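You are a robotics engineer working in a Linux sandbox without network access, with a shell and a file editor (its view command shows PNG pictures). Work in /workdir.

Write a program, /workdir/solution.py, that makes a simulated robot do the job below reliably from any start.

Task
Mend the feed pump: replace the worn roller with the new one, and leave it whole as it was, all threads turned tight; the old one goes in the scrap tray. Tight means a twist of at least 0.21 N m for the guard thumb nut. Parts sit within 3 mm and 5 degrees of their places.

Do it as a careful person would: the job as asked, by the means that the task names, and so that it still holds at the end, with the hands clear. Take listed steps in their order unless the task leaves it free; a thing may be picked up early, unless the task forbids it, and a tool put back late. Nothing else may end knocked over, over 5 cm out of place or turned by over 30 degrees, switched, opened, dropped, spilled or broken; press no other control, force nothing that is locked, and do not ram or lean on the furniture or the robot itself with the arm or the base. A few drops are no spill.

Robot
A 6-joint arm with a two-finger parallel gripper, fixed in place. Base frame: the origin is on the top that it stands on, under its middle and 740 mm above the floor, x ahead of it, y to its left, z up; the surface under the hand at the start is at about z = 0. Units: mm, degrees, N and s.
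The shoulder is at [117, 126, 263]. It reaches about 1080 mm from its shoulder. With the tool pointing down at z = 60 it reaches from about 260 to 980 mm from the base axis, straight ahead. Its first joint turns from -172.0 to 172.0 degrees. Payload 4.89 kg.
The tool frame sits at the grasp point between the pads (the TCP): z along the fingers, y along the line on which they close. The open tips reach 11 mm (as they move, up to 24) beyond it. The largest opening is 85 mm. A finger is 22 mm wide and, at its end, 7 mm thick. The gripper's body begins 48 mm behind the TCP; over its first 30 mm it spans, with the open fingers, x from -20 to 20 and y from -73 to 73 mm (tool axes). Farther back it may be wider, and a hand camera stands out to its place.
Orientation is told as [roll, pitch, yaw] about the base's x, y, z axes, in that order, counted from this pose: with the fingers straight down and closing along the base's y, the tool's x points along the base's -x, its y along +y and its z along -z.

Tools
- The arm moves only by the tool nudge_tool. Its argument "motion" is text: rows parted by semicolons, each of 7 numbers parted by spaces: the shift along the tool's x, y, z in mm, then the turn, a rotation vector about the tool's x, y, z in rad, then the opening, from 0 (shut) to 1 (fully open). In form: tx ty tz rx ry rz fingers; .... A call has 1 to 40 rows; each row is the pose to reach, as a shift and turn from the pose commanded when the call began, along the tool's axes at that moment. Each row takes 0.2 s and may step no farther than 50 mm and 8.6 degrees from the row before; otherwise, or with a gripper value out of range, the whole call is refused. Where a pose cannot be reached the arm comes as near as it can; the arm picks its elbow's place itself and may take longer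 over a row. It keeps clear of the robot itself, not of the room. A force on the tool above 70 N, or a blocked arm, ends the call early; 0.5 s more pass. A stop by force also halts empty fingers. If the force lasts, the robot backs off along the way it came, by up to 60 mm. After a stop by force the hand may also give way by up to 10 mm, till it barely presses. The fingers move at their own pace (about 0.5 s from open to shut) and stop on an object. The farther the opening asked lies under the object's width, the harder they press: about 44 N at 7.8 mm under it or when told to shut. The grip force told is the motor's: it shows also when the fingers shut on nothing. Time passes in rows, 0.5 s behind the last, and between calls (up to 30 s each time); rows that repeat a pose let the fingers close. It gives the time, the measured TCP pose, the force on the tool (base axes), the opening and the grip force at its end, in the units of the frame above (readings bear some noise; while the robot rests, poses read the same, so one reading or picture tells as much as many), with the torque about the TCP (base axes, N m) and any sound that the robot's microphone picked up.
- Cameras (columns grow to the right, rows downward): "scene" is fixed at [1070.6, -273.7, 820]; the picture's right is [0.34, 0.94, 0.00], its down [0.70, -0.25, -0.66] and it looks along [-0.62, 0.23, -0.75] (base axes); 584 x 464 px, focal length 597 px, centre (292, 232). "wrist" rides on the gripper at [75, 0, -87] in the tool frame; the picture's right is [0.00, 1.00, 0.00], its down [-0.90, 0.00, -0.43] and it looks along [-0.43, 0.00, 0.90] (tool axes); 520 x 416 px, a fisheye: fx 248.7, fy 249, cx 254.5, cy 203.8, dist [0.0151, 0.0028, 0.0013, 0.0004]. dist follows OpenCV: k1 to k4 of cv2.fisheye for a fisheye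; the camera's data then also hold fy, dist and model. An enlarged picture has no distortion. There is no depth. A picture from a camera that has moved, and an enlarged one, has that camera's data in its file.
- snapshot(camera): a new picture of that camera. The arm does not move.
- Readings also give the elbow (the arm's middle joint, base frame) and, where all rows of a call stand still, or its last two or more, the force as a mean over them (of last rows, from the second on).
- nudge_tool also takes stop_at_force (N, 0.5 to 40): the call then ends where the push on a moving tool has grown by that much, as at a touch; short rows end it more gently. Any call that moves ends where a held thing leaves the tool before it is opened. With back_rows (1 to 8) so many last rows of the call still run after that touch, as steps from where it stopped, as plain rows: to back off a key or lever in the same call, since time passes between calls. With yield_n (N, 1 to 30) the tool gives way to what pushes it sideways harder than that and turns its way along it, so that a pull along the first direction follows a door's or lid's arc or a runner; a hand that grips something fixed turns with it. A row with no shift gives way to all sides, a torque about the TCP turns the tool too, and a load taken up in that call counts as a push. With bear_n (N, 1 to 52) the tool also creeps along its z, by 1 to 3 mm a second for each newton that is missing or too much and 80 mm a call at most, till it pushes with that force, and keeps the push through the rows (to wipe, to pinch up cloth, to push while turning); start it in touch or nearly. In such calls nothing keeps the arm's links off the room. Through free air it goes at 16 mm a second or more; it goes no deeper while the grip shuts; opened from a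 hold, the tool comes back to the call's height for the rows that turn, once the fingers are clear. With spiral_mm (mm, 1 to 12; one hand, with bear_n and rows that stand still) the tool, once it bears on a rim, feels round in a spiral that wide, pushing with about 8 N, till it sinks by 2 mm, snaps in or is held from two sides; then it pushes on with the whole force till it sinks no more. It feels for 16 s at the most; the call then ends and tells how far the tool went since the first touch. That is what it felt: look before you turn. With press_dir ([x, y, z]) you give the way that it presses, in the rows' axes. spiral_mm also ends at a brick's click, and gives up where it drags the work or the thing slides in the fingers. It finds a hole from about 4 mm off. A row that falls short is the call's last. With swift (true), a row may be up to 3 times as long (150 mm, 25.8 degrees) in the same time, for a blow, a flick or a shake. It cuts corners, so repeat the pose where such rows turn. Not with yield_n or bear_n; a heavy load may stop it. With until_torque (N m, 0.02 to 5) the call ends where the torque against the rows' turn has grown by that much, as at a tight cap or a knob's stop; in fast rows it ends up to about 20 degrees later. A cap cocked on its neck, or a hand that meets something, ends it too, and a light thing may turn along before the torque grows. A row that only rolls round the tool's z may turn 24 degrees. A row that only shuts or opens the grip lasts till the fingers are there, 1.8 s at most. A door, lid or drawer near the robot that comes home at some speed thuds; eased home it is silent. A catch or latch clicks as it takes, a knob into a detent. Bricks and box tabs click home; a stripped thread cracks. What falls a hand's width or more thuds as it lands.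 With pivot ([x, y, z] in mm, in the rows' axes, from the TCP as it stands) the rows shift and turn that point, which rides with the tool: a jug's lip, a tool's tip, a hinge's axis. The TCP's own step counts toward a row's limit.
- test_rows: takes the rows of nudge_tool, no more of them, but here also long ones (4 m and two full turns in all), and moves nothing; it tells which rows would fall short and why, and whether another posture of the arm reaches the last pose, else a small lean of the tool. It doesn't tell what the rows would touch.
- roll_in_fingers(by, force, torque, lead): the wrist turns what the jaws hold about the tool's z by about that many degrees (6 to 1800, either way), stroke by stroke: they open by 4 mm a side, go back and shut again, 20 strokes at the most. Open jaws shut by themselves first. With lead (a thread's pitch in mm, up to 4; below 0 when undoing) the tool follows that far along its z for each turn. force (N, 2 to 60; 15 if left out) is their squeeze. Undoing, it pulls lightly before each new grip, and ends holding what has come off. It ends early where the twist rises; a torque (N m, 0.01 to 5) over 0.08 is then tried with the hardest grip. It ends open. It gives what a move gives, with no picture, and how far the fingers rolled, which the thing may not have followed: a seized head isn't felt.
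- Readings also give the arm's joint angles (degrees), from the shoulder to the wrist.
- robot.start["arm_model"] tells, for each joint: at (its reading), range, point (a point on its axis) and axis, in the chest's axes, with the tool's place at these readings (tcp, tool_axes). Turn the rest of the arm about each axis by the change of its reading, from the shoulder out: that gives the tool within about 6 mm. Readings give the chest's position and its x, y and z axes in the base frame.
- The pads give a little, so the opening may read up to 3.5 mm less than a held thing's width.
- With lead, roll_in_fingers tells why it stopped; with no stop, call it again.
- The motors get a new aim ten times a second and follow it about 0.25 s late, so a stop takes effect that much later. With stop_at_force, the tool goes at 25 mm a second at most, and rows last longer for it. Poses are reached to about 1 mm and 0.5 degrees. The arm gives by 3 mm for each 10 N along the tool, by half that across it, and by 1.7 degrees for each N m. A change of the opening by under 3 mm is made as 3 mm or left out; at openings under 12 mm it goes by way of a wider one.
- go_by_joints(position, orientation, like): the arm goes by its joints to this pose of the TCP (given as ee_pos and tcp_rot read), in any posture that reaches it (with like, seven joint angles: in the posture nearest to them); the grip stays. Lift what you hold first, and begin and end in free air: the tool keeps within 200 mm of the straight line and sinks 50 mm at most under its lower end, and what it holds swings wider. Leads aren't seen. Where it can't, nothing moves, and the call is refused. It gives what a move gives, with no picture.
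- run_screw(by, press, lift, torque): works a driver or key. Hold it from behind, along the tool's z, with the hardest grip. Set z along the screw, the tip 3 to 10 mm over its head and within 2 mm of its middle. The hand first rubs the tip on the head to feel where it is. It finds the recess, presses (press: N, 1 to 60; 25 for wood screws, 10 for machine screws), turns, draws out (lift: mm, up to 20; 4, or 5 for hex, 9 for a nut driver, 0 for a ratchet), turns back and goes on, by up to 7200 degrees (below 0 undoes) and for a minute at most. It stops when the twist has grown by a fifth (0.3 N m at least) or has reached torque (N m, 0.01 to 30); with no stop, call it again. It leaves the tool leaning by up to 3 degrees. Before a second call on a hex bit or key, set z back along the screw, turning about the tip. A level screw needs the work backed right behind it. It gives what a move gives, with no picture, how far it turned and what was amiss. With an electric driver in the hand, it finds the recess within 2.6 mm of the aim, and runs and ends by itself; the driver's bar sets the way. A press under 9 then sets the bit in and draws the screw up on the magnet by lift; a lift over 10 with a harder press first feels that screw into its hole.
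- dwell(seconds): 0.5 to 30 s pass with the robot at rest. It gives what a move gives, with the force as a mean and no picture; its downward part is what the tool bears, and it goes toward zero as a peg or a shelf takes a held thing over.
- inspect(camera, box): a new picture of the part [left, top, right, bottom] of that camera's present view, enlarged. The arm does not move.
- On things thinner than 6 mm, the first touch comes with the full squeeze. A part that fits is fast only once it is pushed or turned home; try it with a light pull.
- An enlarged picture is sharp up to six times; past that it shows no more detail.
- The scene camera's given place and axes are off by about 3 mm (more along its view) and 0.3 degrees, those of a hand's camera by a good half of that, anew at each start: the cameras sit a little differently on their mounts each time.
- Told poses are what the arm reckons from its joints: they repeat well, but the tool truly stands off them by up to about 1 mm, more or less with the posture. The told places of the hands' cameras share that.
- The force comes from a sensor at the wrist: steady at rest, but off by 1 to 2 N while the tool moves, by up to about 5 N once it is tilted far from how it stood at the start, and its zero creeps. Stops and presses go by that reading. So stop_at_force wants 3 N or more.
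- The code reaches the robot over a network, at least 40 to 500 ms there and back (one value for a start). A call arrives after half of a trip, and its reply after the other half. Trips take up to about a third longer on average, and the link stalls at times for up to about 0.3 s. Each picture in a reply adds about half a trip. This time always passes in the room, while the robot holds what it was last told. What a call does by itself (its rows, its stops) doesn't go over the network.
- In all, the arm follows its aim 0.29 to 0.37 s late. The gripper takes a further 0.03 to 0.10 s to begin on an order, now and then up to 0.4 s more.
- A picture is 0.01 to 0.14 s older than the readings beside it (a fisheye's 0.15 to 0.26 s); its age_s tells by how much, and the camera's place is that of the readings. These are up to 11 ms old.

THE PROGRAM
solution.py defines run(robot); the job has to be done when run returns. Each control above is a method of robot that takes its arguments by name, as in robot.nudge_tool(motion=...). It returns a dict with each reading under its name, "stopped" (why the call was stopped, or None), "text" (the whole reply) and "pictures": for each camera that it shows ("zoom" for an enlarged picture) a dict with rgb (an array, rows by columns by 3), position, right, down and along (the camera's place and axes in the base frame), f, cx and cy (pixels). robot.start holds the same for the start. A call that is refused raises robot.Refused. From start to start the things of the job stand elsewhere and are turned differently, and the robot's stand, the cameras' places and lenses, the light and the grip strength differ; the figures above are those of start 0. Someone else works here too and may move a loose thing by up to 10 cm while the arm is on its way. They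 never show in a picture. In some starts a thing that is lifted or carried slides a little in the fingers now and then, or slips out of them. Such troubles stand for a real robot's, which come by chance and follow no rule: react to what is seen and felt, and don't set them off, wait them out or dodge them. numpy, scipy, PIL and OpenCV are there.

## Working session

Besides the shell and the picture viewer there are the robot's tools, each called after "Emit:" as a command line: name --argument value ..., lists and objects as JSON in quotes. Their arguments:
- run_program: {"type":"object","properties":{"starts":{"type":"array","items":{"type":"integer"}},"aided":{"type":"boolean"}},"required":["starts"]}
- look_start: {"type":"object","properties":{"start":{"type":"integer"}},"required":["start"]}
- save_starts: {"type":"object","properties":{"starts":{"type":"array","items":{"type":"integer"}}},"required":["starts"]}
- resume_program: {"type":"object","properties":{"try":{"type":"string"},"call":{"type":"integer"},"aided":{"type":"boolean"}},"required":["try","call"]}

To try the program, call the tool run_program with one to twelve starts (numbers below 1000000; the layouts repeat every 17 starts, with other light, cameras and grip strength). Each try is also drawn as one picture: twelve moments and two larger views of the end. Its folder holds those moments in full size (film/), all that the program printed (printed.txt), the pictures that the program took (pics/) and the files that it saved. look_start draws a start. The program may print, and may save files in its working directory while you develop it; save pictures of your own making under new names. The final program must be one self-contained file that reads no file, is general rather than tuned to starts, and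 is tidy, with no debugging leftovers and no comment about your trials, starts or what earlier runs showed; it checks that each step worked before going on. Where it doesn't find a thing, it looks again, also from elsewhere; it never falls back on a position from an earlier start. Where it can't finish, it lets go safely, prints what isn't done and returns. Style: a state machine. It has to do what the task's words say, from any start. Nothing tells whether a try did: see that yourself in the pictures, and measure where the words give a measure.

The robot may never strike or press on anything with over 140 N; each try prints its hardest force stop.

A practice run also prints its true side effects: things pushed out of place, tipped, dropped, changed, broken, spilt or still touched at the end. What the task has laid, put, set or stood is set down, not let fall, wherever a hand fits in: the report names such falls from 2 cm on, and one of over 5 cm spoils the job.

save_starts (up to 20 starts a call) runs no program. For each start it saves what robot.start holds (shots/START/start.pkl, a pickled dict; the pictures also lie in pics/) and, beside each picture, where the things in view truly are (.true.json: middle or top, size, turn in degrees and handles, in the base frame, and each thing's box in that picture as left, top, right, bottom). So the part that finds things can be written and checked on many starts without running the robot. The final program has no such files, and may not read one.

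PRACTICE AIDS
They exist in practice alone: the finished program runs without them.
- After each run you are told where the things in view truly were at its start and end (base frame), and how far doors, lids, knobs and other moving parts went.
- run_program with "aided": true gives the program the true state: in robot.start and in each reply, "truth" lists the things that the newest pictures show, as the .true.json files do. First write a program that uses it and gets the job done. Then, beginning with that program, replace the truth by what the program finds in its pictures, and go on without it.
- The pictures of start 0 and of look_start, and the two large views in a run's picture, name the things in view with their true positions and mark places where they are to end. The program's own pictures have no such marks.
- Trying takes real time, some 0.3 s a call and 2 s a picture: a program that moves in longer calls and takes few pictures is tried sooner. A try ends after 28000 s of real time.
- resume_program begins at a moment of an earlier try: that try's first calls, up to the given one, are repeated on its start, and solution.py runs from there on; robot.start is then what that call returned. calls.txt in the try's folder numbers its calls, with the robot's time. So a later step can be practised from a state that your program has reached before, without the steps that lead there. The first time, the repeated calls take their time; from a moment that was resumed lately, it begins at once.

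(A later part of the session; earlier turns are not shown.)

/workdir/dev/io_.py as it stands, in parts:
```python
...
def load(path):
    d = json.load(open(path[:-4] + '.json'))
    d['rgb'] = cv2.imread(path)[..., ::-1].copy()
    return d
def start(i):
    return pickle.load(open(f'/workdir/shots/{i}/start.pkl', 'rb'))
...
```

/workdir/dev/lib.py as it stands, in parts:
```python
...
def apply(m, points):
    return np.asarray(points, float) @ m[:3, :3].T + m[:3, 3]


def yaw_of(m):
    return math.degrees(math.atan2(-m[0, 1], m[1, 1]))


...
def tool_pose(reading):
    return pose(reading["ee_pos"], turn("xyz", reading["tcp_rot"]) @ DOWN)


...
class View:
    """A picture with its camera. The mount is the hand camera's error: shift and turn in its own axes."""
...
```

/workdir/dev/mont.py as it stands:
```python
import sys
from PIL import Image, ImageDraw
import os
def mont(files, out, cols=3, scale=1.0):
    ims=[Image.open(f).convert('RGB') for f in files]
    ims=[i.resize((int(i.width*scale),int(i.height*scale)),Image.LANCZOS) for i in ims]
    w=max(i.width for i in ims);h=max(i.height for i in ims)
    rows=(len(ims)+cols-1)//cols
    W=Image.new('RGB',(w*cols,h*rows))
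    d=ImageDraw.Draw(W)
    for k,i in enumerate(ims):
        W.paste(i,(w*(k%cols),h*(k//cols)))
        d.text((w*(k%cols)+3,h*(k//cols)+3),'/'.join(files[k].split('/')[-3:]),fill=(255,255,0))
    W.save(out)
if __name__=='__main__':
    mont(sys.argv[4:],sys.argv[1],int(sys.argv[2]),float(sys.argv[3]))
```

View /tmp/m.png

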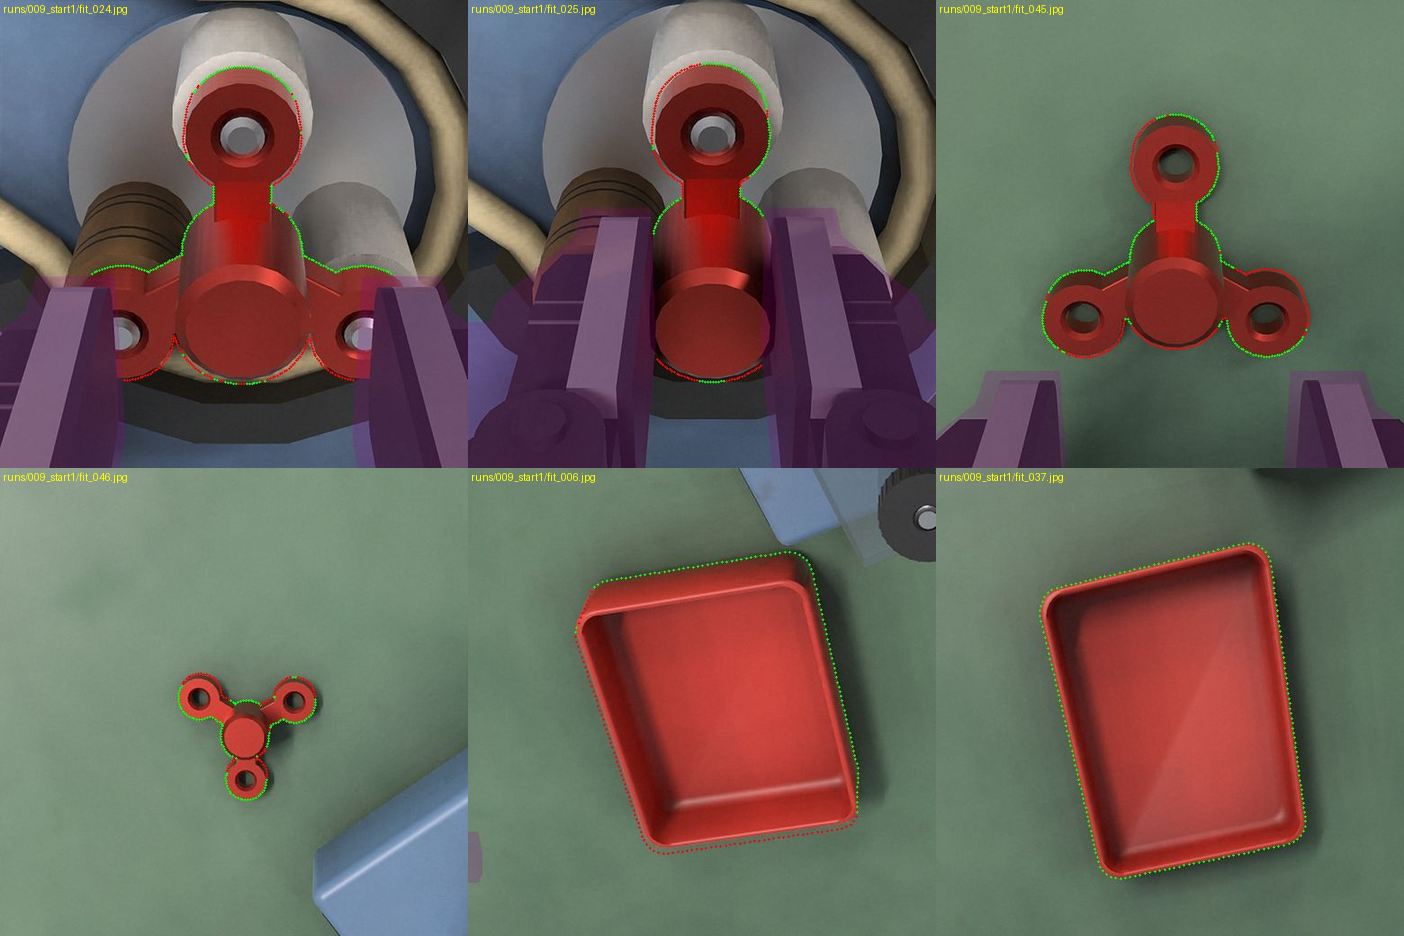

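```bash
cd /workdir; cat dev/dims.py; ls runs/009_start1/pics | head -20; ls runs/009_start1 | grep -v fit_ ; du -sh runs/*; df -h . | tail -1; grep -n "c[0-9]* t" runs/009_start0/printed.txt | sed -n '20,70p' | cut -c1-170
```

```text
import sys,time; sys.path.insert(0,'dev')
from io_ import *
from lib import *
D=dict(bl=190,bw=140,bz0=4,bz=56,br=5, cl=16,cw=13,cx=22,cy=-59,cz=70,cr=2, tr=48.5,tz=72, nr=15,nz0=4.5,nz1=16,nc=0.01, hl=40,hw=14,hz0=8,hz1=25,hr=2.5, pl=164,pw=58,pz0=0,pz1=8)
G=dict(b='body',c='clamp',t='track',n='nut',h='handle',p='plate')
def model(d):
    S=[Solid(block(d['bl'],d['bw'],d['bz0'],d['bz'],rounding=d['br']),'body',BLUE)]
    S+=[Solid(block(d['cl'],d['cw'],d['bz'],d['cz'],(x*d['cx'],d['cy']),d['cr']),'clamp',DARK) for x in(-1,1)]
    S+=[Solid([(*polar(r,a+b),z) for r in(38.5,d['tr']) for b in(0,20) for z in(d['bz'],d['tz'])],'track',DARK) for a in range(-40,220,20)]
    S+=[Solid(cylinder(39.5,56,70),'track',None,False)]
    S+=[Solid(cylinder(d['nr'],120+d['nz0'],120+d['nz1'],s,d['nc']),'nut',DARK) for s in STUDS]
    S+=[Solid(block(d['hl'],d['hw'],112+d['hz0'],112+d['hz1'],rounding=d['hr']),'handle',DARK),Solid(block(d['pl'],d['pw'],112+d['pz0'],112+d['pz1']),'plate',ANY,True)]
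    return S
data=[]
for i in (0,1,3,5,6,10,12,14):
    d=[t for t in truth(i) if t['name']=='feed pump drive'][0]
    m=flat(*d['centre'][:2],0,d['yaw'])
    vs=[view(f) for f in sorted(glob.glob(f'runs/007_start{i}/pics/*zoom.png'))]
    f=Fit(vs,model(D),m,mount=np.zeros(6),reaches=(8,6,4,3,2,2)); data.append([vs,f.pose,f.mount])
def cost(d,g):
    S=model(d)
    for s in S:
        if s.group!=g and not(g=='body' and s.group=='clamp'): s.shade=None
    c=[]
    for vs,m,_ in data:
        for v in vs:
            o=Outline(v,S,m,2.0)
            if len(o.points)==0: continue
            off,st=o.nearest_edges(3)
            c.append(np.where(st>0.025,1-np.exp(-(off/1.0)**2),1))
    return np.concatenate(c).mean()
for step in (1,.5,.5,.25,.25,.12):
    for k in D:
        if k in ('nz1',): continue
        g=G[k[0]]
        c0=cost(D,g)
        for sg in (1,-1):
            moved=False
            while True:
                d=dict(D);d[k]+=sg*step
                if k in('nc','hr','cr','br') and d[k]<0: break
                c=cost(d,g)
                if c<c0-2e-4: D,c0,moved=d,c,True
                else: break
            if moved: break
    for e in data:
        f=Fit(e[0],model(D),e[1],mount=e[2],reaches=(2,2));e[1],e[2]=f.pose,f.mount
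    print(step,{k:round(v,2) for k,v in D.items()},{g:round(cost(D,g),2) for g in G.values()},flush=True)
print(np.array([np.r_[e[2][:3],np.degrees(e[2][3:])] for e in data]).round(2))
000_scene.json
000_scene.png
000_wrist.json
000_wrist.png
002_wrist.json
002_wrist.png
003_zoom.json
003_zoom.png
004_zoom.json
004_zoom.png
006_zoom.json
006_zoom.png
008_wrist.json
008_wrist.png
009_zoom.json
009_zoom.png
012_wrist.json
012_wrist.png
014_zoom.json
014_zoom.png
calls.txt
dbg.pkl
film
film.png
pics
printed.txt
solution.py
7.3M	runs/002_start1
9.6M	runs/003_start2
7.6M	runs/004_start2
13M	runs/005_start2
6.0M	runs/006_start2
7.6M	runs/007_start0
7.8M	runs/007_start1
7.3M	runs/007_start10
7.3M	runs/007_start12
7.7M	runs/007_start14
7.0M	runs/007_start3
7.7M	runs/007_start5
7.5M	runs/007_start6
13M	runs/008_start2
17M	runs/009_start0
229M	runs/009_start1
8.4M	runs/009_start3
9.2M	runs/009_start5
/dev/vda        252G  1.8G   80G   3% /
42:    c36 t87 n36  p[431.4, -99.9, 157.8] r[-0.3, 0.1, 126.3] F[1.0, 2.8, -0.9] Tz 0.00 w27.5 j6 -162 
43:    c37 t89 n3 {'stop_at_force': 9} p[431.0, -100.4, 171.9] r[-0.2, 0.2, 126.2] F[0.0, 0.1, -0.3] Tz 0.00 w27.5 j6 -162 
45:    c38 t92 n10  p[581.5, -150.2, 97.9] r[0.3, 0.1, 104.9] F[0.0, 0.5, 0.6] Tz 0.02 w27.5 j6 -135 
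48:    c41 t94 n3  p[582.2, -150.3, 38.4] r[0.0, 0.2, 104.9] F[0.1, -0.1, 0.2] Tz 0.02 w27.5 j6 -135 
49:    c42 t96 n7 {'stop_at_force': 4} p[582.0, -150.2, 28.0] r[0.0, 0.2, 104.9] F[0.5, -0.1, 1.2] Tz 0.03 w27.5 j6 -135 stopped in row 7: FORCE; LINE
50:    c43 t98 n1  p[582.0, -150.2, 27.9] r[0.1, 0.2, 104.9] F[0.5, 0.0, 0.8] Tz 0.02 w41.5 j6 -135 
51:    c44 t99 n2  p[581.7, -150.1, 57.6] r[0.0, 0.2, 104.9] F[0.2, 0.3, 0.0] Tz -0.01 w41.5 j6 -135 
53:    c45 t104 n21  p[511.7, 4.5, 202.6] r[0.0, 0.0, -178.7] F[0.6, -0.6, 0.2] Tz 0.02 w44.9 j6 162 
56:    c47 t106 n2  p[511.1, 5.0, 165.5] r[0.0, 0.0, -178.7] F[-0.4, 0.2, 0.8] Tz 0.03 w44.9 j6 162 
58:    c49 t107 n2  p[511.1, 5.0, 165.6] r[0.0, 0.0, -178.7] F[-0.1, 0.0, 0.8] Tz 0.03 w44.9 j6 162 
59:    c50 t109 n4 {'stop_at_force': 6} p[511.3, 4.8, 148.2] r[0.0, 0.0, -178.7] F[0.3, 0.5, 0.8] Tz 0.01 w44.9 j6 162 
60:    c51 t110 n1  p[511.0, 6.2, 148.4] r[-0.2, 0.1, -178.7] F[3.1, 6.1, 0.5] Tz 0.02 w29.6 j6 162 
62:    c53 t115 n17  p[511.3, 6.4, 149.4] r[0.0, 0.0, 145.5] F[4.9, 6.7, -5.4] Tz -0.02 w29.6 j6 -162 
63:    c54 t123 n36  p[511.3, 6.7, 150.4] r[-0.2, -0.4, 145.4] F[1.0, 6.5, -4.5] Tz -0.01 w27.5 j6 -162 
64:    c55 t132 n36  p[511.3, 6.5, 151.1] r[-0.2, -0.3, 145.1] F[1.1, 7.1, -4.7] Tz 0.04 w27.5 j6 -162 
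65:    c56 t141 n36  p[511.2, 6.5, 152.3] r[0.1, -0.4, 145.1] F[1.7, 6.1, -4.8] Tz -0.01 w27.5 j6 -162 
66:    c57 t150 n36  p[511.1, 6.5, 153.2] r[-0.1, -0.3, 145.4] F[1.5, 6.1, -4.6] Tz -0.01 w27.5 j6 -162 
67:    c58 t159 n36  p[511.4, 6.3, 154.9] r[-0.3, 0.0, 145.6] F[5.5, 6.1, -6.9] Tz 0.04 w27.5 j6 -162 
68:    c59 t167 n36  p[511.2, 6.1, 157.5] r[-0.5, -0.3, 145.4] F[-0.1, 6.7, -0.9] Tz 0.02 w27.5 j6 -162 
69:    c60 t169 n3 {'stop_at_force': 9} p[510.7, 4.7, 171.7] r[-0.2, -0.1, 145.2] F[0.2, 0.0, -0.7] Tz 0.02 w27.5 j6 -162 
71:    c61 t173 n13  p[630.0, -102.2, 98.1] r[-0.2, -0.1, 75.0] F[0.1, -0.1, 0.3] Tz 0.02 w27.5 j6 -99 
74:    c64 t175 n3  p[630.0, -102.3, 38.2] r[-0.1, -0.2, 75.0] F[0.1, -0.2, 0.1] Tz 0.02 w27.5 j6 -99 
75:    c65 t177 n7 {'stop_at_force': 4} p[630.4, -102.4, 28.5] r[-0.1, -0.1, 75.0] F[0.7, 0.1, 0.9] Tz 0.03 w27.5 j6 -99 stopped in row 7: FORCE; LINE
76:    c66 t178 n1  p[630.3, -102.4, 28.4] r[-0.1, -0.1, 75.0] F[0.4, 0.4, 0.3] Tz 0.02 w41.5 j6 -99 
77:    c67 t180 n2  p[629.8, -102.0, 58.4] r[-0.1, -0.1, 75.0] F[0.3, -0.1, -0.2] Tz 0.01 w41.5 j6 -99 
79:    c68 t182 n9  p[470.4, -46.8, 202.3] r[0.0, 0.0, 52.2] F[0.5, 0.0, 0.2] Tz 0.02 w27.5 j6 -78 
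82:    c70 t184 n2  p[471.5, -47.4, 166.5] r[0.1, 0.0, 52.2] F[0.2, -0.3, 0.6] Tz 0.03 w27.5 j6 -78 
84:    c72 t186 n2  p[471.0, -48.1, 166.7] r[0.1, 0.0, 52.2] F[0.7, -0.2, 0.5] Tz 0.04 w27.5 j6 -78 
85:    c73 t187 n4 {'stop_at_force': 6} p[471.5, -48.4, 148.0] r[0.1, 0.0, 52.2] F[0.4, -0.5, 0.3] Tz 0.02 w27.5 j6 -78 
86:    c74 t188 n1  p[471.2, -48.2, 148.0] r[0.1, 0.0, 52.2] F[-0.2, -0.2, 2.0] Tz 0.08 w13.9 j6 -78 
89:    c76 t191 n6 {'stop_at_force': 15} p[470.7, -47.9, 176.9] r[0.1, 0.0, 52.2] F[0.4, 0.0, -1.5] Tz 0.00 w13.9 j6 -78 
91:    c77 t195 n13  p[773.8, -102.0, 105.4] r[0.0, -0.1, 30.1] F[0.3, -0.3, -0.6] Tz 0.03 w13.9 j6 -49 
94:    c80 t197 n3  p[774.1, -102.1, 46.8] r[0.0, -0.1, 30.1] F[0.3, -0.2, -0.7] Tz 0.03 w13.9 j6 -49 
95:    c81 t199 n7 {'stop_at_force': 4} p[774.5, -102.3, 39.6] r[0.0, -0.3, 30.1] F[-0.2, 0.3, 0.5] Tz 0.05 w13.9 j6 -49 stopped in row 6: FORCE; LINE
96:    c82 t200 n1  p[774.5, -102.3, 39.5] r[0.0, -0.3, 30.1] F[0.1, 0.0, 0.0] Tz 0.03 w25.8 j6 -49 
97:    c83 t202 n2  p[774.2, -102.2, 69.1] r[0.0, -0.3, 30.1] F[0.3, -0.4, -0.5] Tz 0.01 w25.8 j6 -49 
99:    c84 t205 n14  p[470.8, -47.8, 174.8] r[0.0, 0.2, 82.2] F[0.4, -0.5, 0.3] Tz 0.04 w32.0 j6 -108 
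102:    c86 t207 n2  p[471.4, -48.3, 137.3] r[0.0, 0.2, 82.1] F[0.2, -0.3, 0.3] Tz 0.02 w32.0 j6 -108 
104:    c88 t209 n2  p[471.3, -48.3, 137.4] r[0.0, 0.2, 82.1] F[0.3, -0.5, 0.4] Tz 0.02 w32.0 j6 -108 
105:    c89 t210 n2  p[471.3, -48.3, 137.4] r[0.0, 0.2, 82.1] F[0.3, -0.1, 0.5] Tz 0.02 w32.0 j6 -108 
106:    c90 t211 n2  p[471.7, -46.7, 137.3] r[0.0, 0.2, 82.1] F[0.3, -0.5, 0.6] Tz 0.02 w32.0 j6 -107 
107:    c91 t213 n4 {'stop_at_force': 6} p[471.3, -46.9, 119.9] r[0.0, 0.2, 82.1] F[0.7, -0.4, 0.6] Tz 0.03 w32.0 j6 -107 
108:    c92 t214 n1  p[471.3, -46.9, 120.0] r[0.0, 0.2, 82.1] F[0.8, -0.1, 0.9] Tz 0.02 w18.0 j6 -107 
111:    c94 t216 n3 {'stop_at_force': 15} p[471.3, -46.8, 131.8] r[0.0, 0.2, 82.1] F[-0.1, 0.2, -0.5] Tz 0.01 w18.0 j6 -107 
113:    c95 t220 n11  p[329.5, 5.5, 104.0] r[0.2, 0.1, 105.1] F[0.3, -0.1, 0.3] Tz 0.04 w18.0 j6 -133 
116:    c98 t221 n3  p[330.0, 6.2, 85.6] r[0.2, 0.1, 105.0] F[0.3, 0.6, 0.1] Tz 0.02 w18.0 j6 -133 out of reach, approached as far as the arm can: row 1 (row 1: the arm w
```

```bash
cd /workdir; grep -n "fit#\|STATE" runs/009_start0/printed.txt | cut -c1-190; sed -n '22,42p' runs/009_start0/printed.txt | cut -c1-150; head -20 runs/009_start0/calls.txt | cut -c1-150; ls runs/009_start0/pics | tr '\n' ' '
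```

```text
1:STATE survey None c0 cpu 0
4:      fit#1 body pic3 match 0.89 seen 1.00 p [470.8 -47.6   0. ] yaw 52.3 tilt 0.0 moved [-0.3  0.3  0. ] 
5:      fit#2 body pic3 match 0.16 seen 1.00 p [462.5 -72.6   0. ] yaw 142.3 tilt 0.0 moved [-0.9  0.7  0. ] 
6:      fit#3 body pic3 match 0.79 seen 1.00 p [470.8 -47.7   0. ] yaw -127.7 tilt 0.0 moved [-0.4  0.3  0. ] 
7:      fit#4 body pic3 match 0.15 seen 1.00 p [462.5 -72.6   0. ] yaw -37.7 tilt 0.0 moved [-0.9  0.7  0. ] 
8:      fit#5 tray pic4 match 0.46 seen 1.00 p [721.   -2.2   0. ] yaw 29.9 tilt 0.0 moved [-1.2  0.   0. ] 
9:      fit#6 tray pic4 match 0.53 seen 1.00 p [702.9   6.    0. ] yaw 118.9 tilt 0.0 moved [0.1 0.8 0. ] 
10:      fit#7 roller pic5 match 0.00 seen 1.00 p [ 294.1 -135.2    0. ] yaw -0.0 tilt 0.0 moved [0.1 0.4 0. ] 
11:      fit#8 roller pic6 match 0.14 seen 1.00 p [796.9  -3.8   0. ] yaw -0.0 tilt 0.0 moved [-1.1  0.4  0. ] 
12:      fit#9 roller pic7 match 0.20 seen 1.00 p [711.9 -66.8   0. ] yaw -0.0 tilt 0.0 moved [ 0.3 -1.   0. ] 
14:      fit#10 roller pic10 match 0.76 seen 1.00 p [ 218.4 -201.     0. ] yaw -0.0 tilt 0.0 moved [ 0.2 -0.   0. ] 
17:      fit#11 tray pic13 match 0.73 seen 1.00 p [7.228e+02 2.000e-01 0.000e+00] yaw 29.0 tilt 0.0 moved [0.3 0.4 0. ] 
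18:      fit#12 tray pic13 match 0.48 seen 1.00 p [724.1 -16.3   0. ] yaw 119.0 tilt 0.0 moved [ 0.1 -1.1  0. ] 
19:STATE calibrate None c13 cpu 5
23:      fit#13 body pic15 match 0.89 seen 0.99 p [471.4 -47.5   0. ] yaw 52.4 tilt 0.0 moved [0.5 0.2 0. ] mount [ 1.27  0.87 -0.26] [ 0.09 -0.2  -0.13]
24:STATE unscrew thumb nut 1 c19 cpu 5
26:      fit#14 body pic21 match 0.84 seen 1.00 p [471.5 -47.6   0. ] yaw 52.4 tilt 0.0 moved [ 0.2 -0.1  0. ] 
28:      fit#15 nut pic23 match 0.65 seen 1.00 p [ 431. -100.  120.] yaw 52.4 tilt 0.0 moved [ 0.  -0.1  0. ] 
35:      fit#16 nut pic29 match 0.76 seen 0.71 p [430.7 -99.9 120. ] yaw 52.4 tilt 0.0 moved [ 0.1 -0.   0. ] 
44:STATE park thumb nut 1 c37 cpu 6
47:      fit#17 nut pic40 match 0.44 seen 0.70 p [ 580.5 -150.5   69.4] yaw -5.3 tilt 0.6 moved [-0.1 -0.   0. ] 
52:STATE unscrew thumb nut 2 c44 cpu 7
55:      fit#18 body pic46 match 0.86 seen 0.73 p [470.5 -47.2   0. ] yaw 52.2 tilt 0.0 moved [-0.3 -0.3  0. ] 
57:      fit#19 nut pic48 match 0.63 seen 1.00 p [511.    4.7 120. ] yaw 52.2 tilt 0.0 moved [ 0. -0.  0.] 
61:      fit#20 nut pic52 match 0.79 seen 0.76 p [511.3   4.5 120. ] yaw 52.2 tilt 0.0 moved [ 0.1 -0.   0. ] 
70:STATE park thumb nut 2 c60 cpu 7
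73:      fit#21 nut pic63 match 0.78 seen 0.70 p [ 629.3 -104.3   69.7] yaw -54.1 tilt 0.2 moved [ 0.1 -0.1  0. ] 
78:STATE lift_off guard c67 cpu 8
81:      fit#22 body pic69 match 0.95 seen 0.87 p [471.2 -47.6   0. ] yaw 52.3 tilt 0.0 moved [-0.   0.2  0. ] 
83:      fit#23 handle pic71 match 0.99 seen 0.76 p [471.  -47.7 112. ] yaw 52.2 tilt 0.0 moved [ 0.2 -0.1  0. ] 
88:      fit#24 handle pic75 match 0.99 seen 0.49 p [471.4 -48.1 112. ] yaw 52.2 tilt 0.0 moved [-0.2 -0.1  0. ] 
90:STATE park guard c76 cpu 9
93:      fit#25 handle pic79 match 0.49 seen 0.49 p [ 775.6 -102.8   69.4] yaw 30.0 tilt 0.1 moved [ 0.6 -0.4  0. ] 
98:STATE lift_off spider c83 cpu 10
101:      fit#26 body pic85 match 0.85 seen 0.83 p [471.3 -47.6   0. ] yaw 52.3 tilt 0.0 moved [0.1 0.  0. ] 
103:      fit#27 spider pic87 match 0.52 seen 0.74 p [471.2 -47.5  86. ] yaw 52.9 tilt 0.0 moved [-0.   0.2  0. ] 
110:      fit#28 spider pic93 match 0.48 seen 0.43 p [470.7 -47.4  86. ] yaw 53.1 tilt 0.0 moved [0.  0.2 0. ] 
112:STATE park spider c94 cpu 11
115:      fit#29 spider pic97 match 0.44 seen 0.44 p [328.7   5.   70. ] yaw 75.9 tilt 0.2 moved [-0.   0.1  0. ] 
    c18 t19 n7  p[470.8, -47.6, 199.8] r[-0.2, -0.1, 174.3] F[0.0, 0.2, 0.4] Tz 0.02 w85.3 j6 160 
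      fit#13 body pic15 match 0.89 seen 0.99 p [471.4 -47.5   0. ] yaw 52.4 tilt 0.0 moved [0.5 0.2 0. ] mount [ 1.27  0.87 -0.26] [ 0.09 -0.2  -0.13]
STATE unscrew thumb nut 1 c19 cpu 5
    c20 t21 n3  p[430.5, -99.7, 203.0] r[0.1, -0.1, 162.8] F[0.2, 0.4, -0.2] Tz 0.02 w44.5 j6 162 
      fit#14 body pic21 match 0.84 seen 1.00 p [471.5 -47.6   0. ] yaw 52.4 tilt 0.0 moved [ 0.2 -0.1  0. ] 
    c22 t23 n2  p[430.6, -99.9, 165.7] r[0.1, -0.1, 162.8] F[0.5, 0.2, 0.9] Tz 0.02 w44.5 j6 162 
      fit#15 nut pic23 match 0.65 seen 1.00 p [ 431. -100.  120.] yaw 52.4 tilt 0.0 moved [ 0.  -0.1  0. ] 
    c24 t25 n2  p[430.5, -99.8, 165.9] r[0.1, -0.1, 162.8] F[0.3, 0.3, 0.7] Tz 0.03 w44.5 j6 162 
    c25 t26 n2  p[431.5, -100.1, 165.7] r[0.1, -0.1, 162.8] F[0.2, 0.9, 0.6] Tz 0.02 w44.5 j6 162 
    c26 t27 n2  p[431.5, -100.1, 165.7] r[0.1, -0.1, 162.8] F[0.2, 0.8, 0.7] Tz 0.02 w44.5 j6 162 
    c27 t29 n4 {'stop_at_force': 6} p[431.0, -99.9, 148.3] r[0.1, 0.0, 162.8] F[-0.2, -0.1, 0.4] Tz 0.02 w44.5 j6 162 
    c28 t30 n1  p[431.2, -98.5, 148.5] r[-0.3, -0.1, 162.6] F[2.1, 6.0, 1.8] Tz 0.10 w27.9 j6 162 
      truth thumb nut[431, -98, 128]/52/0 tor guard[471, -46, 125]/53/0 ump drive[471, -46, 69]/53/0
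      fit#16 nut pic29 match 0.76 seen 0.71 p [430.7 -99.9 120. ] yaw 52.4 tilt 0.0 moved [ 0.1 -0.   0. ] 
    c30 t34 n17  p[431.3, -98.4, 149.5] r[-0.3, -0.1, 126.5] F[4.2, 5.0, -5.6] Tz -0.03 w27.9 j6 -162 
    c31 t43 n36  p[431.4, -98.5, 150.4] r[-0.2, 0.0, 126.5] F[4.2, 5.0, -4.7] Tz -0.03 w27.5 j6 -162 
    c32 t52 n36  p[431.4, -98.3, 151.5] r[-0.1, -0.1, 126.5] F[5.7, 6.3, -5.0] Tz -0.03 w27.5 j6 -162 
    c33 t61 n36  p[431.7, -98.7, 152.5] r[-0.3, 0.1, 126.4] F[2.6, 2.8, -5.2] Tz -0.01 w27.5 j6 -162 
    c34 t70 n36  p[431.5, -98.9, 153.6] r[-0.4, 0.0, 126.4] F[2.6, 2.5, -5.3] Tz -0.03 w27.5 j6 -162 
    c35 t78 n36  p[431.6, -99.1, 154.6] r[-0.4, 0.1, 126.4] F[3.2, 2.7, -5.5] Tz -0.02 w27.5 j6 -162 
    c36 t87 n36  p[431.4, -99.9, 157.8] r[-0.3, 0.1, 126.3] F[1.0, 2.8, -0.9] Tz 0.00 w27.5 j6 -162 
1 1.3 s nudge_tool
2 1.4 s snapshot
3 1.7 s inspect
4 4.8 s inspect
5 5.4 s inspect
6 5.7 s inspect
7 5.9 s inspect
8 8.0 s nudge_tool
9 8.2 s snapshot
10 8.5 s inspect
11 11.1 s nudge_tool
12 11.2 s snapshot
13 11.5 s inspect
14 14.2 s nudge_tool
15 14.3 s inspect
16 16.9 s nudge_tool
17 17.0 s inspect
18 19.3 s nudge_tool
19 19.5 s inspect
20 21.4 s nudge_tool
000_scene.json 000_scene.png 000_wrist.json 000_wrist.png 002_wrist.json 002_wrist.png 003_zoom.json 003_zoom.png 004_zoom.json 004_zoom.png 005_zoom.json 005_zoom.png 007_zoom.json 007_zoom.png 008_zoom.json 008_zoom.png 010_wrist.json 010_wrist.png 011_zoom.json 011_zoom.png 014_wrist.json 014_wrist.png 015_zoom.json 015_zoom.png 017_zoom.json 017_zoom.png 020_zoom.json 020_zoom.png 022_zoom.json 022_zoom.png 024_zoom.json 024_zoom.png 027_zoom.json 027_zoom.png 034_zoom.json 034_zoom.png 051_wrist.json 051_wrist.png 052_zoom.json 052_zoom.png 060_zoom.json 060_zoom.png 063_zoom.json 063_zoom.png 068_zoom.json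 068_zoom.png 084_wrist.json 084_wrist.png 085_zoom.json 085_zoom.png 092_zoom.json 092_zoom.png 094_zoom.json 094_zoom.png 099_zoom.json 099_zoom.png 102_wrist.json 102_wrist.png 103_zoom.json 103_zoom.png 110_zoom.json 110_zoom.png 112_zoom.json 112_zoom.png 119_zoom.json 119_zoom.png 122_wrist.json 122_wrist.png 123_zoom.json 123_zoom.png 
```

```bash
cd /workdir; cat >> dev/io_.py <<'E'
import os
class Run:
    """views of a debug run"""
    def __init__(s, d):
        s.d = d; s.dbg = pickle.load(open(d + '/dbg.pkl', 'rb')); s.meta = s.dbg['views']
        s.files = []
        for f in sorted(glob.glob(d + '/pics/*.png')):
            if f.endswith('scene.png') and '000_' in f: continue
            j = json.load(open(f[:-4] + '.json'))
            s.files.append((f, j))
        s.file = {}
        used = set()
        for n in sorted(s.meta):
            p = s.meta[n][0]
            for f, j in s.files:
                if f not in used and np.allclose(j['position'], p['position'], atol=1e-3) and abs(j['f'] - p['f']) < 1e-2 and abs(j['cx'] - p['cx']) < 1e-2 and np.allclose(j['along'], p['along'], atol=1e-4):
                    s.file[n] = f; used.add(f); break
    def view(s, n, mount=None):
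        p, reading, on_hand, m, truth, state, in_hand = s.meta[n]
        p = dict(p); p['rgb'] = cv2.imread(s.file[n])[..., ::-1].copy()
        v = L.View(p, reading, on_hand, m if mount is None else mount)
        v.truth, v.state, v.in_hand, v.n, v.reading = truth, state, in_hand, n, reading
        return v
E
python - <<'E'
import sys; sys.path.insert(0,'dev')
from io_ import *
from lib import *
for d in ('runs/009_start0','runs/009_start1'):
    r=Run(d); print(d,len(r.meta),len(r.file))
    for n in sorted(r.meta)[:42]:
        p,reading,*_=r.meta[n]
        T=tool_pose(reading)
        loc=apply(np.linalg.inv(T),p['position'])
        print(n,r.file.get(n,'')[-13:],np.round(reading['ee_pos']),round(yaw_of(T)),'cam in tool',loc.round(2),'base err',(p['position']-apply(T,[75,0,-87])).round(2))
E
```

```text
runs/009_start0 34 33
0  [480. -42. 369.] 0 cam in tool [-591.69 -230.47 -450.07] base err [ 665.65 -231.63  364.23]
2 002_wrist.png [449. -18. 380.] -6 cam in tool [ 75.41  -1.51 -85.63] base err [-0.56 -1.46 -1.37]
3 /003_zoom.png [449. -18. 380.] -6 cam in tool [ 75.5   -1.62 -85.63] base err [-0.66 -1.56 -1.37]
4 /004_zoom.png [449. -18. 380.] -6 cam in tool [ 75.4   -1.61 -85.63] base err [-0.56 -1.56 -1.37]
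5 /005_zoom.png [449. -18. 380.] -6 cam in tool [ 75.4   -1.61 -85.63] base err [-0.56 -1.56 -1.37]
6 /007_zoom.png [449. -18. 380.] -6 cam in tool [ 75.4   -1.61 -85.63] base err [-0.56 -1.56 -1.37]
7 /008_zoom.png [449. -18. 380.] -6 cam in tool [ 75.4   -1.61 -85.63] base err [-0.56 -1.56 -1.37]
9 010_wrist.png [ 358. -210.  380.] -6 cam in tool [ 75.52  -1.42 -85.73] base err [-0.66 -1.36 -1.27]
10 /011_zoom.png [ 358. -210.  380.] -6 cam in tool [ 75.43  -1.31 -85.73] base err [-0.56 -1.26 -1.27]
12 014_wrist.png [ 652. -100.  380.] -6 cam in tool [ 75.57  -1.41 -86.  ] base err [-0.71 -1.34 -1.  ]
13 /015_zoom.png [ 652. -100.  380.] -6 cam in tool [ 75.67  -1.42 -86.  ] base err [-0.81 -1.34 -1.  ]
15 /017_zoom.png [471. -48. 250.] -5 cam in tool [ 75.25  -1.41 -85.9 ] base err [-0.38 -1.38 -1.11]
17 /020_zoom.png [471. -48. 200.] -96 cam in tool [ 73.18  -0.43 -85.73] base err [-0.62 -1.77 -1.27]
19 /022_zoom.png [471. -48. 200.] 174 cam in tool [ 74.92   1.65 -86.14] base err [-0.25 -1.63 -0.87]
21 /024_zoom.png [ 430. -100.  203.] 163 cam in tool [ 75.26   1.62 -85.93] base err [-0.24 -1.62 -1.07]
23 /027_zoom.png [ 431. -100.  166.] 163 cam in tool [ 74.88   1.42 -86.13] base err [-0.54 -1.32 -0.87]
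29 /034_zoom.png [431. -98. 148.] 163 cam in tool [ 74.93   1.38 -85.84] base err [-0.48 -1.29 -1.17]
39 051_wrist.png [ 582. -150.   98.] 105 cam in tool [ 76.46   0.68 -85.86] base err [-0.29 -1.59 -1.13]
40 /052_zoom.png [ 582. -150.   98.] 105 cam in tool [ 76.48   0.58 -85.96] base err [-0.19 -1.59 -1.03]
46 /060_zoom.png [512.   4. 203.] -179 cam in tool [ 74.29   1.19 -85.9 ] base err [-0.68 -1.2  -1.1 ]
48 /063_zoom.png [511.   5. 166.] -179 cam in tool [ 74.39   1.49 -86.  ] base err [-0.58 -1.5  -1.  ]
52 /068_zoom.png [511.   6. 148.] -179 cam in tool [ 74.83   1.6  -85.78] base err [-0.14 -1.59 -1.23]
62 084_wrist.png [ 630. -102.   98.] 75 cam in tool [ 7.656e+01  6.000e-02 -8.583e+01] base err [-0.46 -1.49 -1.17]
63 /085_zoom.png [ 630. -102.   98.] 75 cam in tool [ 7.663e+01 -6.000e-02 -8.573e+01] base err [-0.36 -1.59 -1.27]
69 /092_zoom.png [470. -47. 202.] 52 cam in tool [ 76.5   -0.74 -85.9 ] base err [-0.33 -1.64 -1.1 ]
71 /094_zoom.png [472. -47. 166.] 52 cam in tool [ 76.56  -0.51 -86.  ] base err [-0.55 -1.55 -1.  ]
75 /099_zoom.png [471. -48. 148.] 52 cam in tool [ 76.54  -0.37 -86.  ] base err [-0.65 -1.45 -1.  ]
78 102_wrist.png [ 774. -102.  105.] 30 cam in tool [ 76.08  -0.89 -85.83] base err [-0.48 -1.31 -1.17]
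79 /103_zoom.png [ 774. -102.  105.] 30 cam in tool [ 75.99  -0.94 -86.03] base err [-0.38 -1.31 -0.97]
85 /110_zoom.png [471. -48. 175.] 82 cam in tool [ 76.54   0.26 -85.73] base err [-0.46 -1.5  -1.26]
87 /112_zoom.png [471. -48. 137.] 82 cam in tool [ 76.14   0.18 -86.03] base err [-0.33 -1.11 -0.96]
93 /119_zoom.png [471. -47. 120.] 82 cam in tool [ 76.38   0.45 -85.73] base err [-0.63 -1.31 -1.26]
96 122_wrist.png [330.   6. 104.] 105 cam in tool [ 76.26   0.74 -85.86] base err [-0.39 -1.42 -1.13]
97 /123_zoom.png [330.   6. 104.] 105 cam in tool [ 76.26   0.74 -85.86] base err [-0.39 -1.42 -1.13]
runs/009_start1 660 659
0  [ 321. -532.  355.] 0 cam in tool [-337.76 -377.19 -466.71] base err [ 412.75 -376.47  380.43]
2 002_wrist.png [ 480. -252.  380.] -31 cam in tool [ 76.48  -0.94 -86.3 ] base err [-1.76 -0.05 -0.71]
3 /003_zoom.png [ 480. -252.  380.] -31 cam in tool [ 76.43  -1.03 -86.3 ] base err [-1.76 -0.15 -0.71]
4 /004_zoom.png [ 480. -252.  380.] -31 cam in tool [ 76.43  -1.03 -86.2 ] base err [-1.76 -0.15 -0.81]
5 /006_zoom.png [ 480. -252.  380.] -31 cam in tool [ 76.43  -1.03 -86.2 ] base err [-1.76 -0.15 -0.81]
7 008_wrist.png [ 316. -388.  380.] -31 cam in tool [ 76.26  -0.45 -86.07] base err [-1.31  0.26 -0.94]
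8 /009_zoom.png [ 316. -388.  380.] -31 cam in tool [ 76.22  -0.31 -86.17] base err [-1.21  0.36 -0.84]
10 012_wrist.png [ 629. -411.  380.] -31 cam in tool [ 76.41  -1.18 -86.23] base err [-1.81 -0.29 -0.77]
12 /014_zoom.png [ 498. -276.  250.] -27 cam in tool [ 76.82  -0.23 -86.33] base err [-1.72  0.63 -0.67]
14 /017_zoom.png [ 498. -276.  200.] -117 cam in tool [ 74.55  -1.03 -85.96] base err [-1.12  0.07 -1.04]
16 /019_zoom.png [ 498. -276.  200.] 153 cam in tool [ 74.13   0.73 -85.97] base err [-1.11 -0.26 -1.03]
18 /022_zoom.png [ 433. -270.  203.] 145 cam in tool [ 73.95   0.58 -86.17] base err [-1.19  0.12 -0.83]
20 /024_zoom.png [ 432. -270.  166.] 145 cam in tool [ 74.01   0.66 -86.37] base err [-1.19  0.02 -0.63]
26 /031_zoom.png [ 433. -269.  149.] 145 cam in tool [ 73.86   0.66 -85.97] base err [-1.31  0.1  -1.03]
36 049_wrist.png [ 462. -402.   98.] 75 cam in tool [ 75.46   1.61 -85.94] base err [-1.67 -0.03 -1.06]
37 /050_zoom.png [ 462. -402.   98.] 75 cam in tool [ 75.46   1.61 -86.04] base err [-1.67 -0.03 -0.96]
43 /058_zoom.png [ 564. -285.  203.] 155 cam in tool [ 73.63   0.84 -86.37] base err [-1.59 -0.19 -0.63]
45 /060_zoom.png [ 563. -286.  166.] 155 cam in tool [ 73.86   0.47 -86.07] base err [-1.23  0.05 -0.93]
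51 /067_zoom.png [ 564. -286.  148.] 155 cam in tool [ 73.93   0.26 -85.94] base err [-1.08  0.22 -1.06]
61 084_wrist.png [ 462. -462.   98.] 75 cam in tool [ 75.22   1.21 -86.13] base err [-1.23  0.09 -0.87]
62 /085_zoom.png [ 462. -462.   98.] 75 cam in tool [ 75.22   1.21 -86.33] base err [-1.23  0.09 -0.67]
68 /092_zoom.png [ 498. -278.  203.] -7 cam in tool [ 76.45  -0.14 -85.87] base err [-1.46  0.04 -1.14]
70 /094_zoom.png [ 497. -278.  166.] -7 cam in tool [ 76.13  -0.15 -86.27] base err [-1.14 -0.01 -0.74]
74 /099_zoom.png [ 497. -278.  148.] -7 cam in tool [ 76.37   0.12 -86.27] base err [-1.34  0.29 -0.74]
77 102_wrist.png [ 462. -126.  105.] 0 cam in tool [ 7.63e+01  7.00e-02 -8.63e+01] base err [-1.3   0.07 -0.7 ]
78 /103_zoom.png [ 462. -126.  105.] 0 cam in tool [ 7.63e+01 -3.00e-02 -8.64e+01] base err [-1.3  -0.03 -0.6 ]
84 /110_zoom.png [ 498. -278.  176.] 23 cam in tool [ 76.44   0.46 -86.2 ] base err [-1.5  -0.13 -0.8 ]
86 /112_zoom.png [ 498. -278.  138.] 23 cam in tool [ 76.28   0.83 -85.7 ] base err [-1.5   0.27 -1.3 ]
90 /117_zoom.png [ 498. -278.  120.] 23 cam in tool [ 76.3    0.69 -86.03] base err [-1.46  0.12 -0.97]
93 120_wrist.png [ 341. -319.  104.] 15 cam in tool [ 76.13   0.46 -86.1 ] base err [-1.21  0.14 -0.9 ]
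94 /121_zoom.png [ 341. -319.  104.] 15 cam in tool [ 76.13   0.46 -86.1 ] base err [-1.21  0.14 -0.9 ]
100 /128_zoom.png [ 498. -278.  170.] 23 cam in tool [ 76.16   0.4  -85.93] base err [-1.22 -0.08 -1.07]
102 /130_zoom.png [ 515. -290.  154.] -37 cam in tool [ 76.31  -0.76 -85.93] base err [-1.5   0.18 -1.07]
104 /133_zoom.png [ 515. -290.  116.] -37 cam in tool [ 76.31  -0.76 -86.13] base err [-1.5   0.18 -0.87]
110 /139_zoom.png [ 514. -290.   99.] -37 cam in tool [ 76.17  -0.92 -85.77] base err [-1.49 -0.02 -1.24]
113 /143_zoom.png [ 646. -416.  150.] -36 cam in tool [ 75.91  -0.74 -86.1 ] base err [-1.17 -0.07 -0.9 ]
115 145_wrist.png [ 629. -369.  380.] -32 cam in tool [ 76.35  -0.28 -86.1 ] base err [-1.28  0.49 -0.91]
116 /146_zoom.png [ 629. -369.  380.] -32 cam in tool [ 76.35  -0.28 -86.  ] base err [-1.28  0.49 -1.01]
118 148_wrist.png [ 461. -499.  381.] -33 cam in tool [ 76.41  -0.84 -85.8 ] base err [-1.63  0.05 -1.21]
119 /149_zoom.png [ 461. -499.  381.] -33 cam in tool [ 76.38  -0.7  -85.8 ] base err [-1.53  0.15 -1.21]
121 151_wrist.png [ 657. -457.  380.] -33 cam in tool [ 76.15  -1.29 -86.07] base err [-1.66 -0.47 -0.94]
122 /152_zoom.png [ 657. -457.  380.] -33 cam in tool [ 76.18  -1.43 -86.07] base err [-1.76 -0.57 -0.94]
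```

```bash
cd /workdir; python - <<'E'
import sys; sys.path.insert(0,'dev')
from io_ import *
from lib import *
np.set_printoptions(suppress=True,linewidth=150)
for d in ('runs/009_start0','runs/009_start1'):
    r=Run(d)
    ref=None
    for n in sorted(r.meta)[1:60]:
        p,reading,*_=r.meta[n]
        if p.get('model')!='fisheye': continue
        T=tool_pose(reading)
        A=np.array([p['right'],p['down'],p['along']]).T
        B=T[:3,:3].T@A
        if ref is None: ref=B; print(B.round(4))
        print(n,round(yaw_of(T)),np.degrees(Rotation.from_matrix(B@ref.T).as_rotvec()).round(2))
for i in range(17):
    s=start(i); p=s['pictures']['wrist']; T=tool_pose(s)
    A=np.array([p['right'],p['down'],p['along']]).T
    B=T[:3,:3].T@A
    print(i,apply(np.linalg.inv(T),p['position']).round(2),B[:,2].round(4),B[:,0].round(4),round(p['f'],1))
print(r.meta[3][0]); print(r.meta[2][0])
E
```

```text
[[-0.0004 -0.9031 -0.4294]
 [ 1.     -0.0003 -0.0004]
 [ 0.0002 -0.4293  0.9032]]
2 -6 [0. 0. 0.]
9 -6 [ 0.04 -0.04  0.02]
12 -6 [ 0.   -0.11  0.02]
39 105 [-0.01 -0.11 -0.02]
62 75 [-0.1  -0.1   0.01]
78 30 [-0.04 -0.04 -0.03]
96 105 [-0.07 -0.    0.02]
[[-0.0019 -0.9027 -0.4303]
 [ 1.     -0.0018 -0.0005]
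 [-0.0004 -0.4303  0.9027]]
2 -31 [ 0. -0. -0.]
7 -31 [ 0.11  0.01 -0.03]
10 -31 [-0.05 -0.07 -0.04]
36 75 [-0.08 -0.07 -0.05]
61 75 [ 0.02  0.01 -0.03]
77 0 [-0.02  0.06 -0.07]
93 15 [-0.01  0.02 -0.08]
115 -32 [ 0.06  0.03 -0.01]
118 -33 [ 0.02  0.   -0.11]
121 -33 [ 0.01  0.06 -0.06]
149 -43 [-0.05  0.1  -0.03]
154 -43 [-0.    0.11 -0.04]
157 -43 [ 0.05  0.1  -0.05]
162 -43 [-0.06  0.05 -0.07]
0 [ 75.55  -1.43 -86.03] [-0.4306 -0.0008  0.9026] [-0.0011  1.      0.0004] 248.7
1 [ 76.55   0.03 -86.13] [-0.4307 -0.0004  0.9025] [-0.0013  1.     -0.0002] 248.7
2 [ 74.5   -0.72 -86.4 ] [-0.4312 -0.0013  0.9023] [-0.0013  1.      0.0008] 248.7
3 [ 74.2  -0.9 -86.2] [-0.4303  0.001   0.9027] [ 0.0009  1.     -0.0007] 248.7
4 [ 74.9   1.  -86.3] [-0.429   0.0007  0.9033] [-0.0019  1.     -0.0017] 248.7
5 [ 74.4   -1.12 -86.  ] [-0.4321 -0.0002  0.9018] [-0.0004  1.     -0.    ] 248.7
6 [ 75.8   1.2 -86. ] [-0.4307  0.001   0.9026] [ 0.0011  1.     -0.0006] 248.7
7 [ 75.7   1.3 -86.3] [-0.4319 -0.0001  0.9019] [0.0008 1.     0.0004] 248.7
8 [ 74.2    0.65 -86.3 ] [-0.4312  0.0025  0.9023] [ 0.0007  1.     -0.0023] 248.7
9 [ 75.6    0.63 -86.2 ] [-0.4302 -0.001   0.9027] [-0.0001  1.      0.0009] 248.7
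10 [ 75.4  -1.1 -86.3] [-0.4313  0.001   0.9022] [ 0.0003  1.     -0.0009] 248.7
11 [ 75.7  -1.8 -86.1] [-0.4314  0.002   0.9022] [ 0.0007  1.     -0.0019] 248.7
12 [ 76.15  -0.42 -86.63] [-0.4304  0.0013  0.9027] [-0.0016  1.     -0.0022] 248.7
13 [ 75.9    1.01 -86.5 ] [-0.43   -0.001   0.9028] [-0.0025  1.     -0.    ] 248.7
14 [ 73.9   -0.69 -86.3 ] [-0.4305  0.0028  0.9026] [-0.0001  1.     -0.0031] 248.7
15 [ 74.6  -1.4 -85.9] [-0.4298  0.001   0.9029] [-0.0002  1.     -0.0013] 248.7
16 [ 75.55   1.   -86.07] [-0.4305  0.0021  0.9027] [-0.0002  1.     -0.0024] 248.7
{'position': array([ 413. , -213.4,  465.8]), 'right': array([0.515 , 0.8572, 0.0003]), 'down': array([ 0.7719, -0.4639,  0.4348]), 'along': array([ 0.3728, -0.2237, -0.9005]), 'f': 698.0, 'cx': 287.8, 'cy': 443.5, 'age_s': 0.189}
{'position': array([ 413. , -213.3,  465.8]), 'right': array([0.5152, 0.8571, 0.0004]), 'down': array([ 0.7717, -0.464 ,  0.435 ]), 'along': array([ 0.373 , -0.2238, -0.9004]), 'f': 248.7, 'cx': 254.5, 'cy': 203.8, 'fy': 249.0, 'dist': array([0.0151, 0.0028, 0.0013, 0.0004]), 'model': 'fisheye', 'age_s': 0.206}
```

```bash
cd /workdir; sed -n '88,97p' runs/009_start0/printed.txt | cut -c1-250; python dev/mont.py /tmp/m.png 3 0.9 runs/009_start0/fit_{024,025,017,016,021,020}.jpg
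```

```text
      fit#24 handle pic75 match 0.99 seen 0.49 p [471.4 -48.1 112. ] yaw 52.2 tilt 0.0 moved [-0.2 -0.1  0. ] 
    c76 t191 n6 {'stop_at_force': 15} p[470.7, -47.9, 176.9] r[0.1, 0.0, 52.2] F[0.4, 0.0, -1.5] Tz 0.00 w13.9 j6 -78 
STATE park guard c76 cpu 9
    c77 t195 n13  p[773.8, -102.0, 105.4] r[0.0, -0.1, 30.1] F[0.3, -0.3, -0.6] Tz 0.03 w13.9 j6 -49 
      truth tor guard[775, -100, 79]/30/0
      fit#25 handle pic79 match 0.49 seen 0.49 p [ 775.6 -102.8   69.4] yaw 30.0 tilt 0.1 moved [ 0.6 -0.4  0. ] 
    c80 t197 n3  p[774.1, -102.1, 46.8] r[0.0, -0.1, 30.1] F[0.3, -0.2, -0.7] Tz 0.03 w13.9 j6 -49 
    c81 t199 n7 {'stop_at_force': 4} p[774.5, -102.3, 39.6] r[0.0, -0.3, 30.1] F[-0.2, 0.3, 0.5] Tz 0.05 w13.9 j6 -49 stopped in row 6: FORCE; LINE
    c82 t200 n1  p[774.5, -102.3, 39.5] r[0.0, -0.3, 30.1] F[0.1, 0.0, 0.0] Tz 0.03 w25.8 j6 -49 
    c83 t202 n2  p[774.2, -102.2, 69.1] r[0.0, -0.3, 30.1] F[0.3, -0.4, -0.5] Tz 0.01 w25.8 j6 -49 
```

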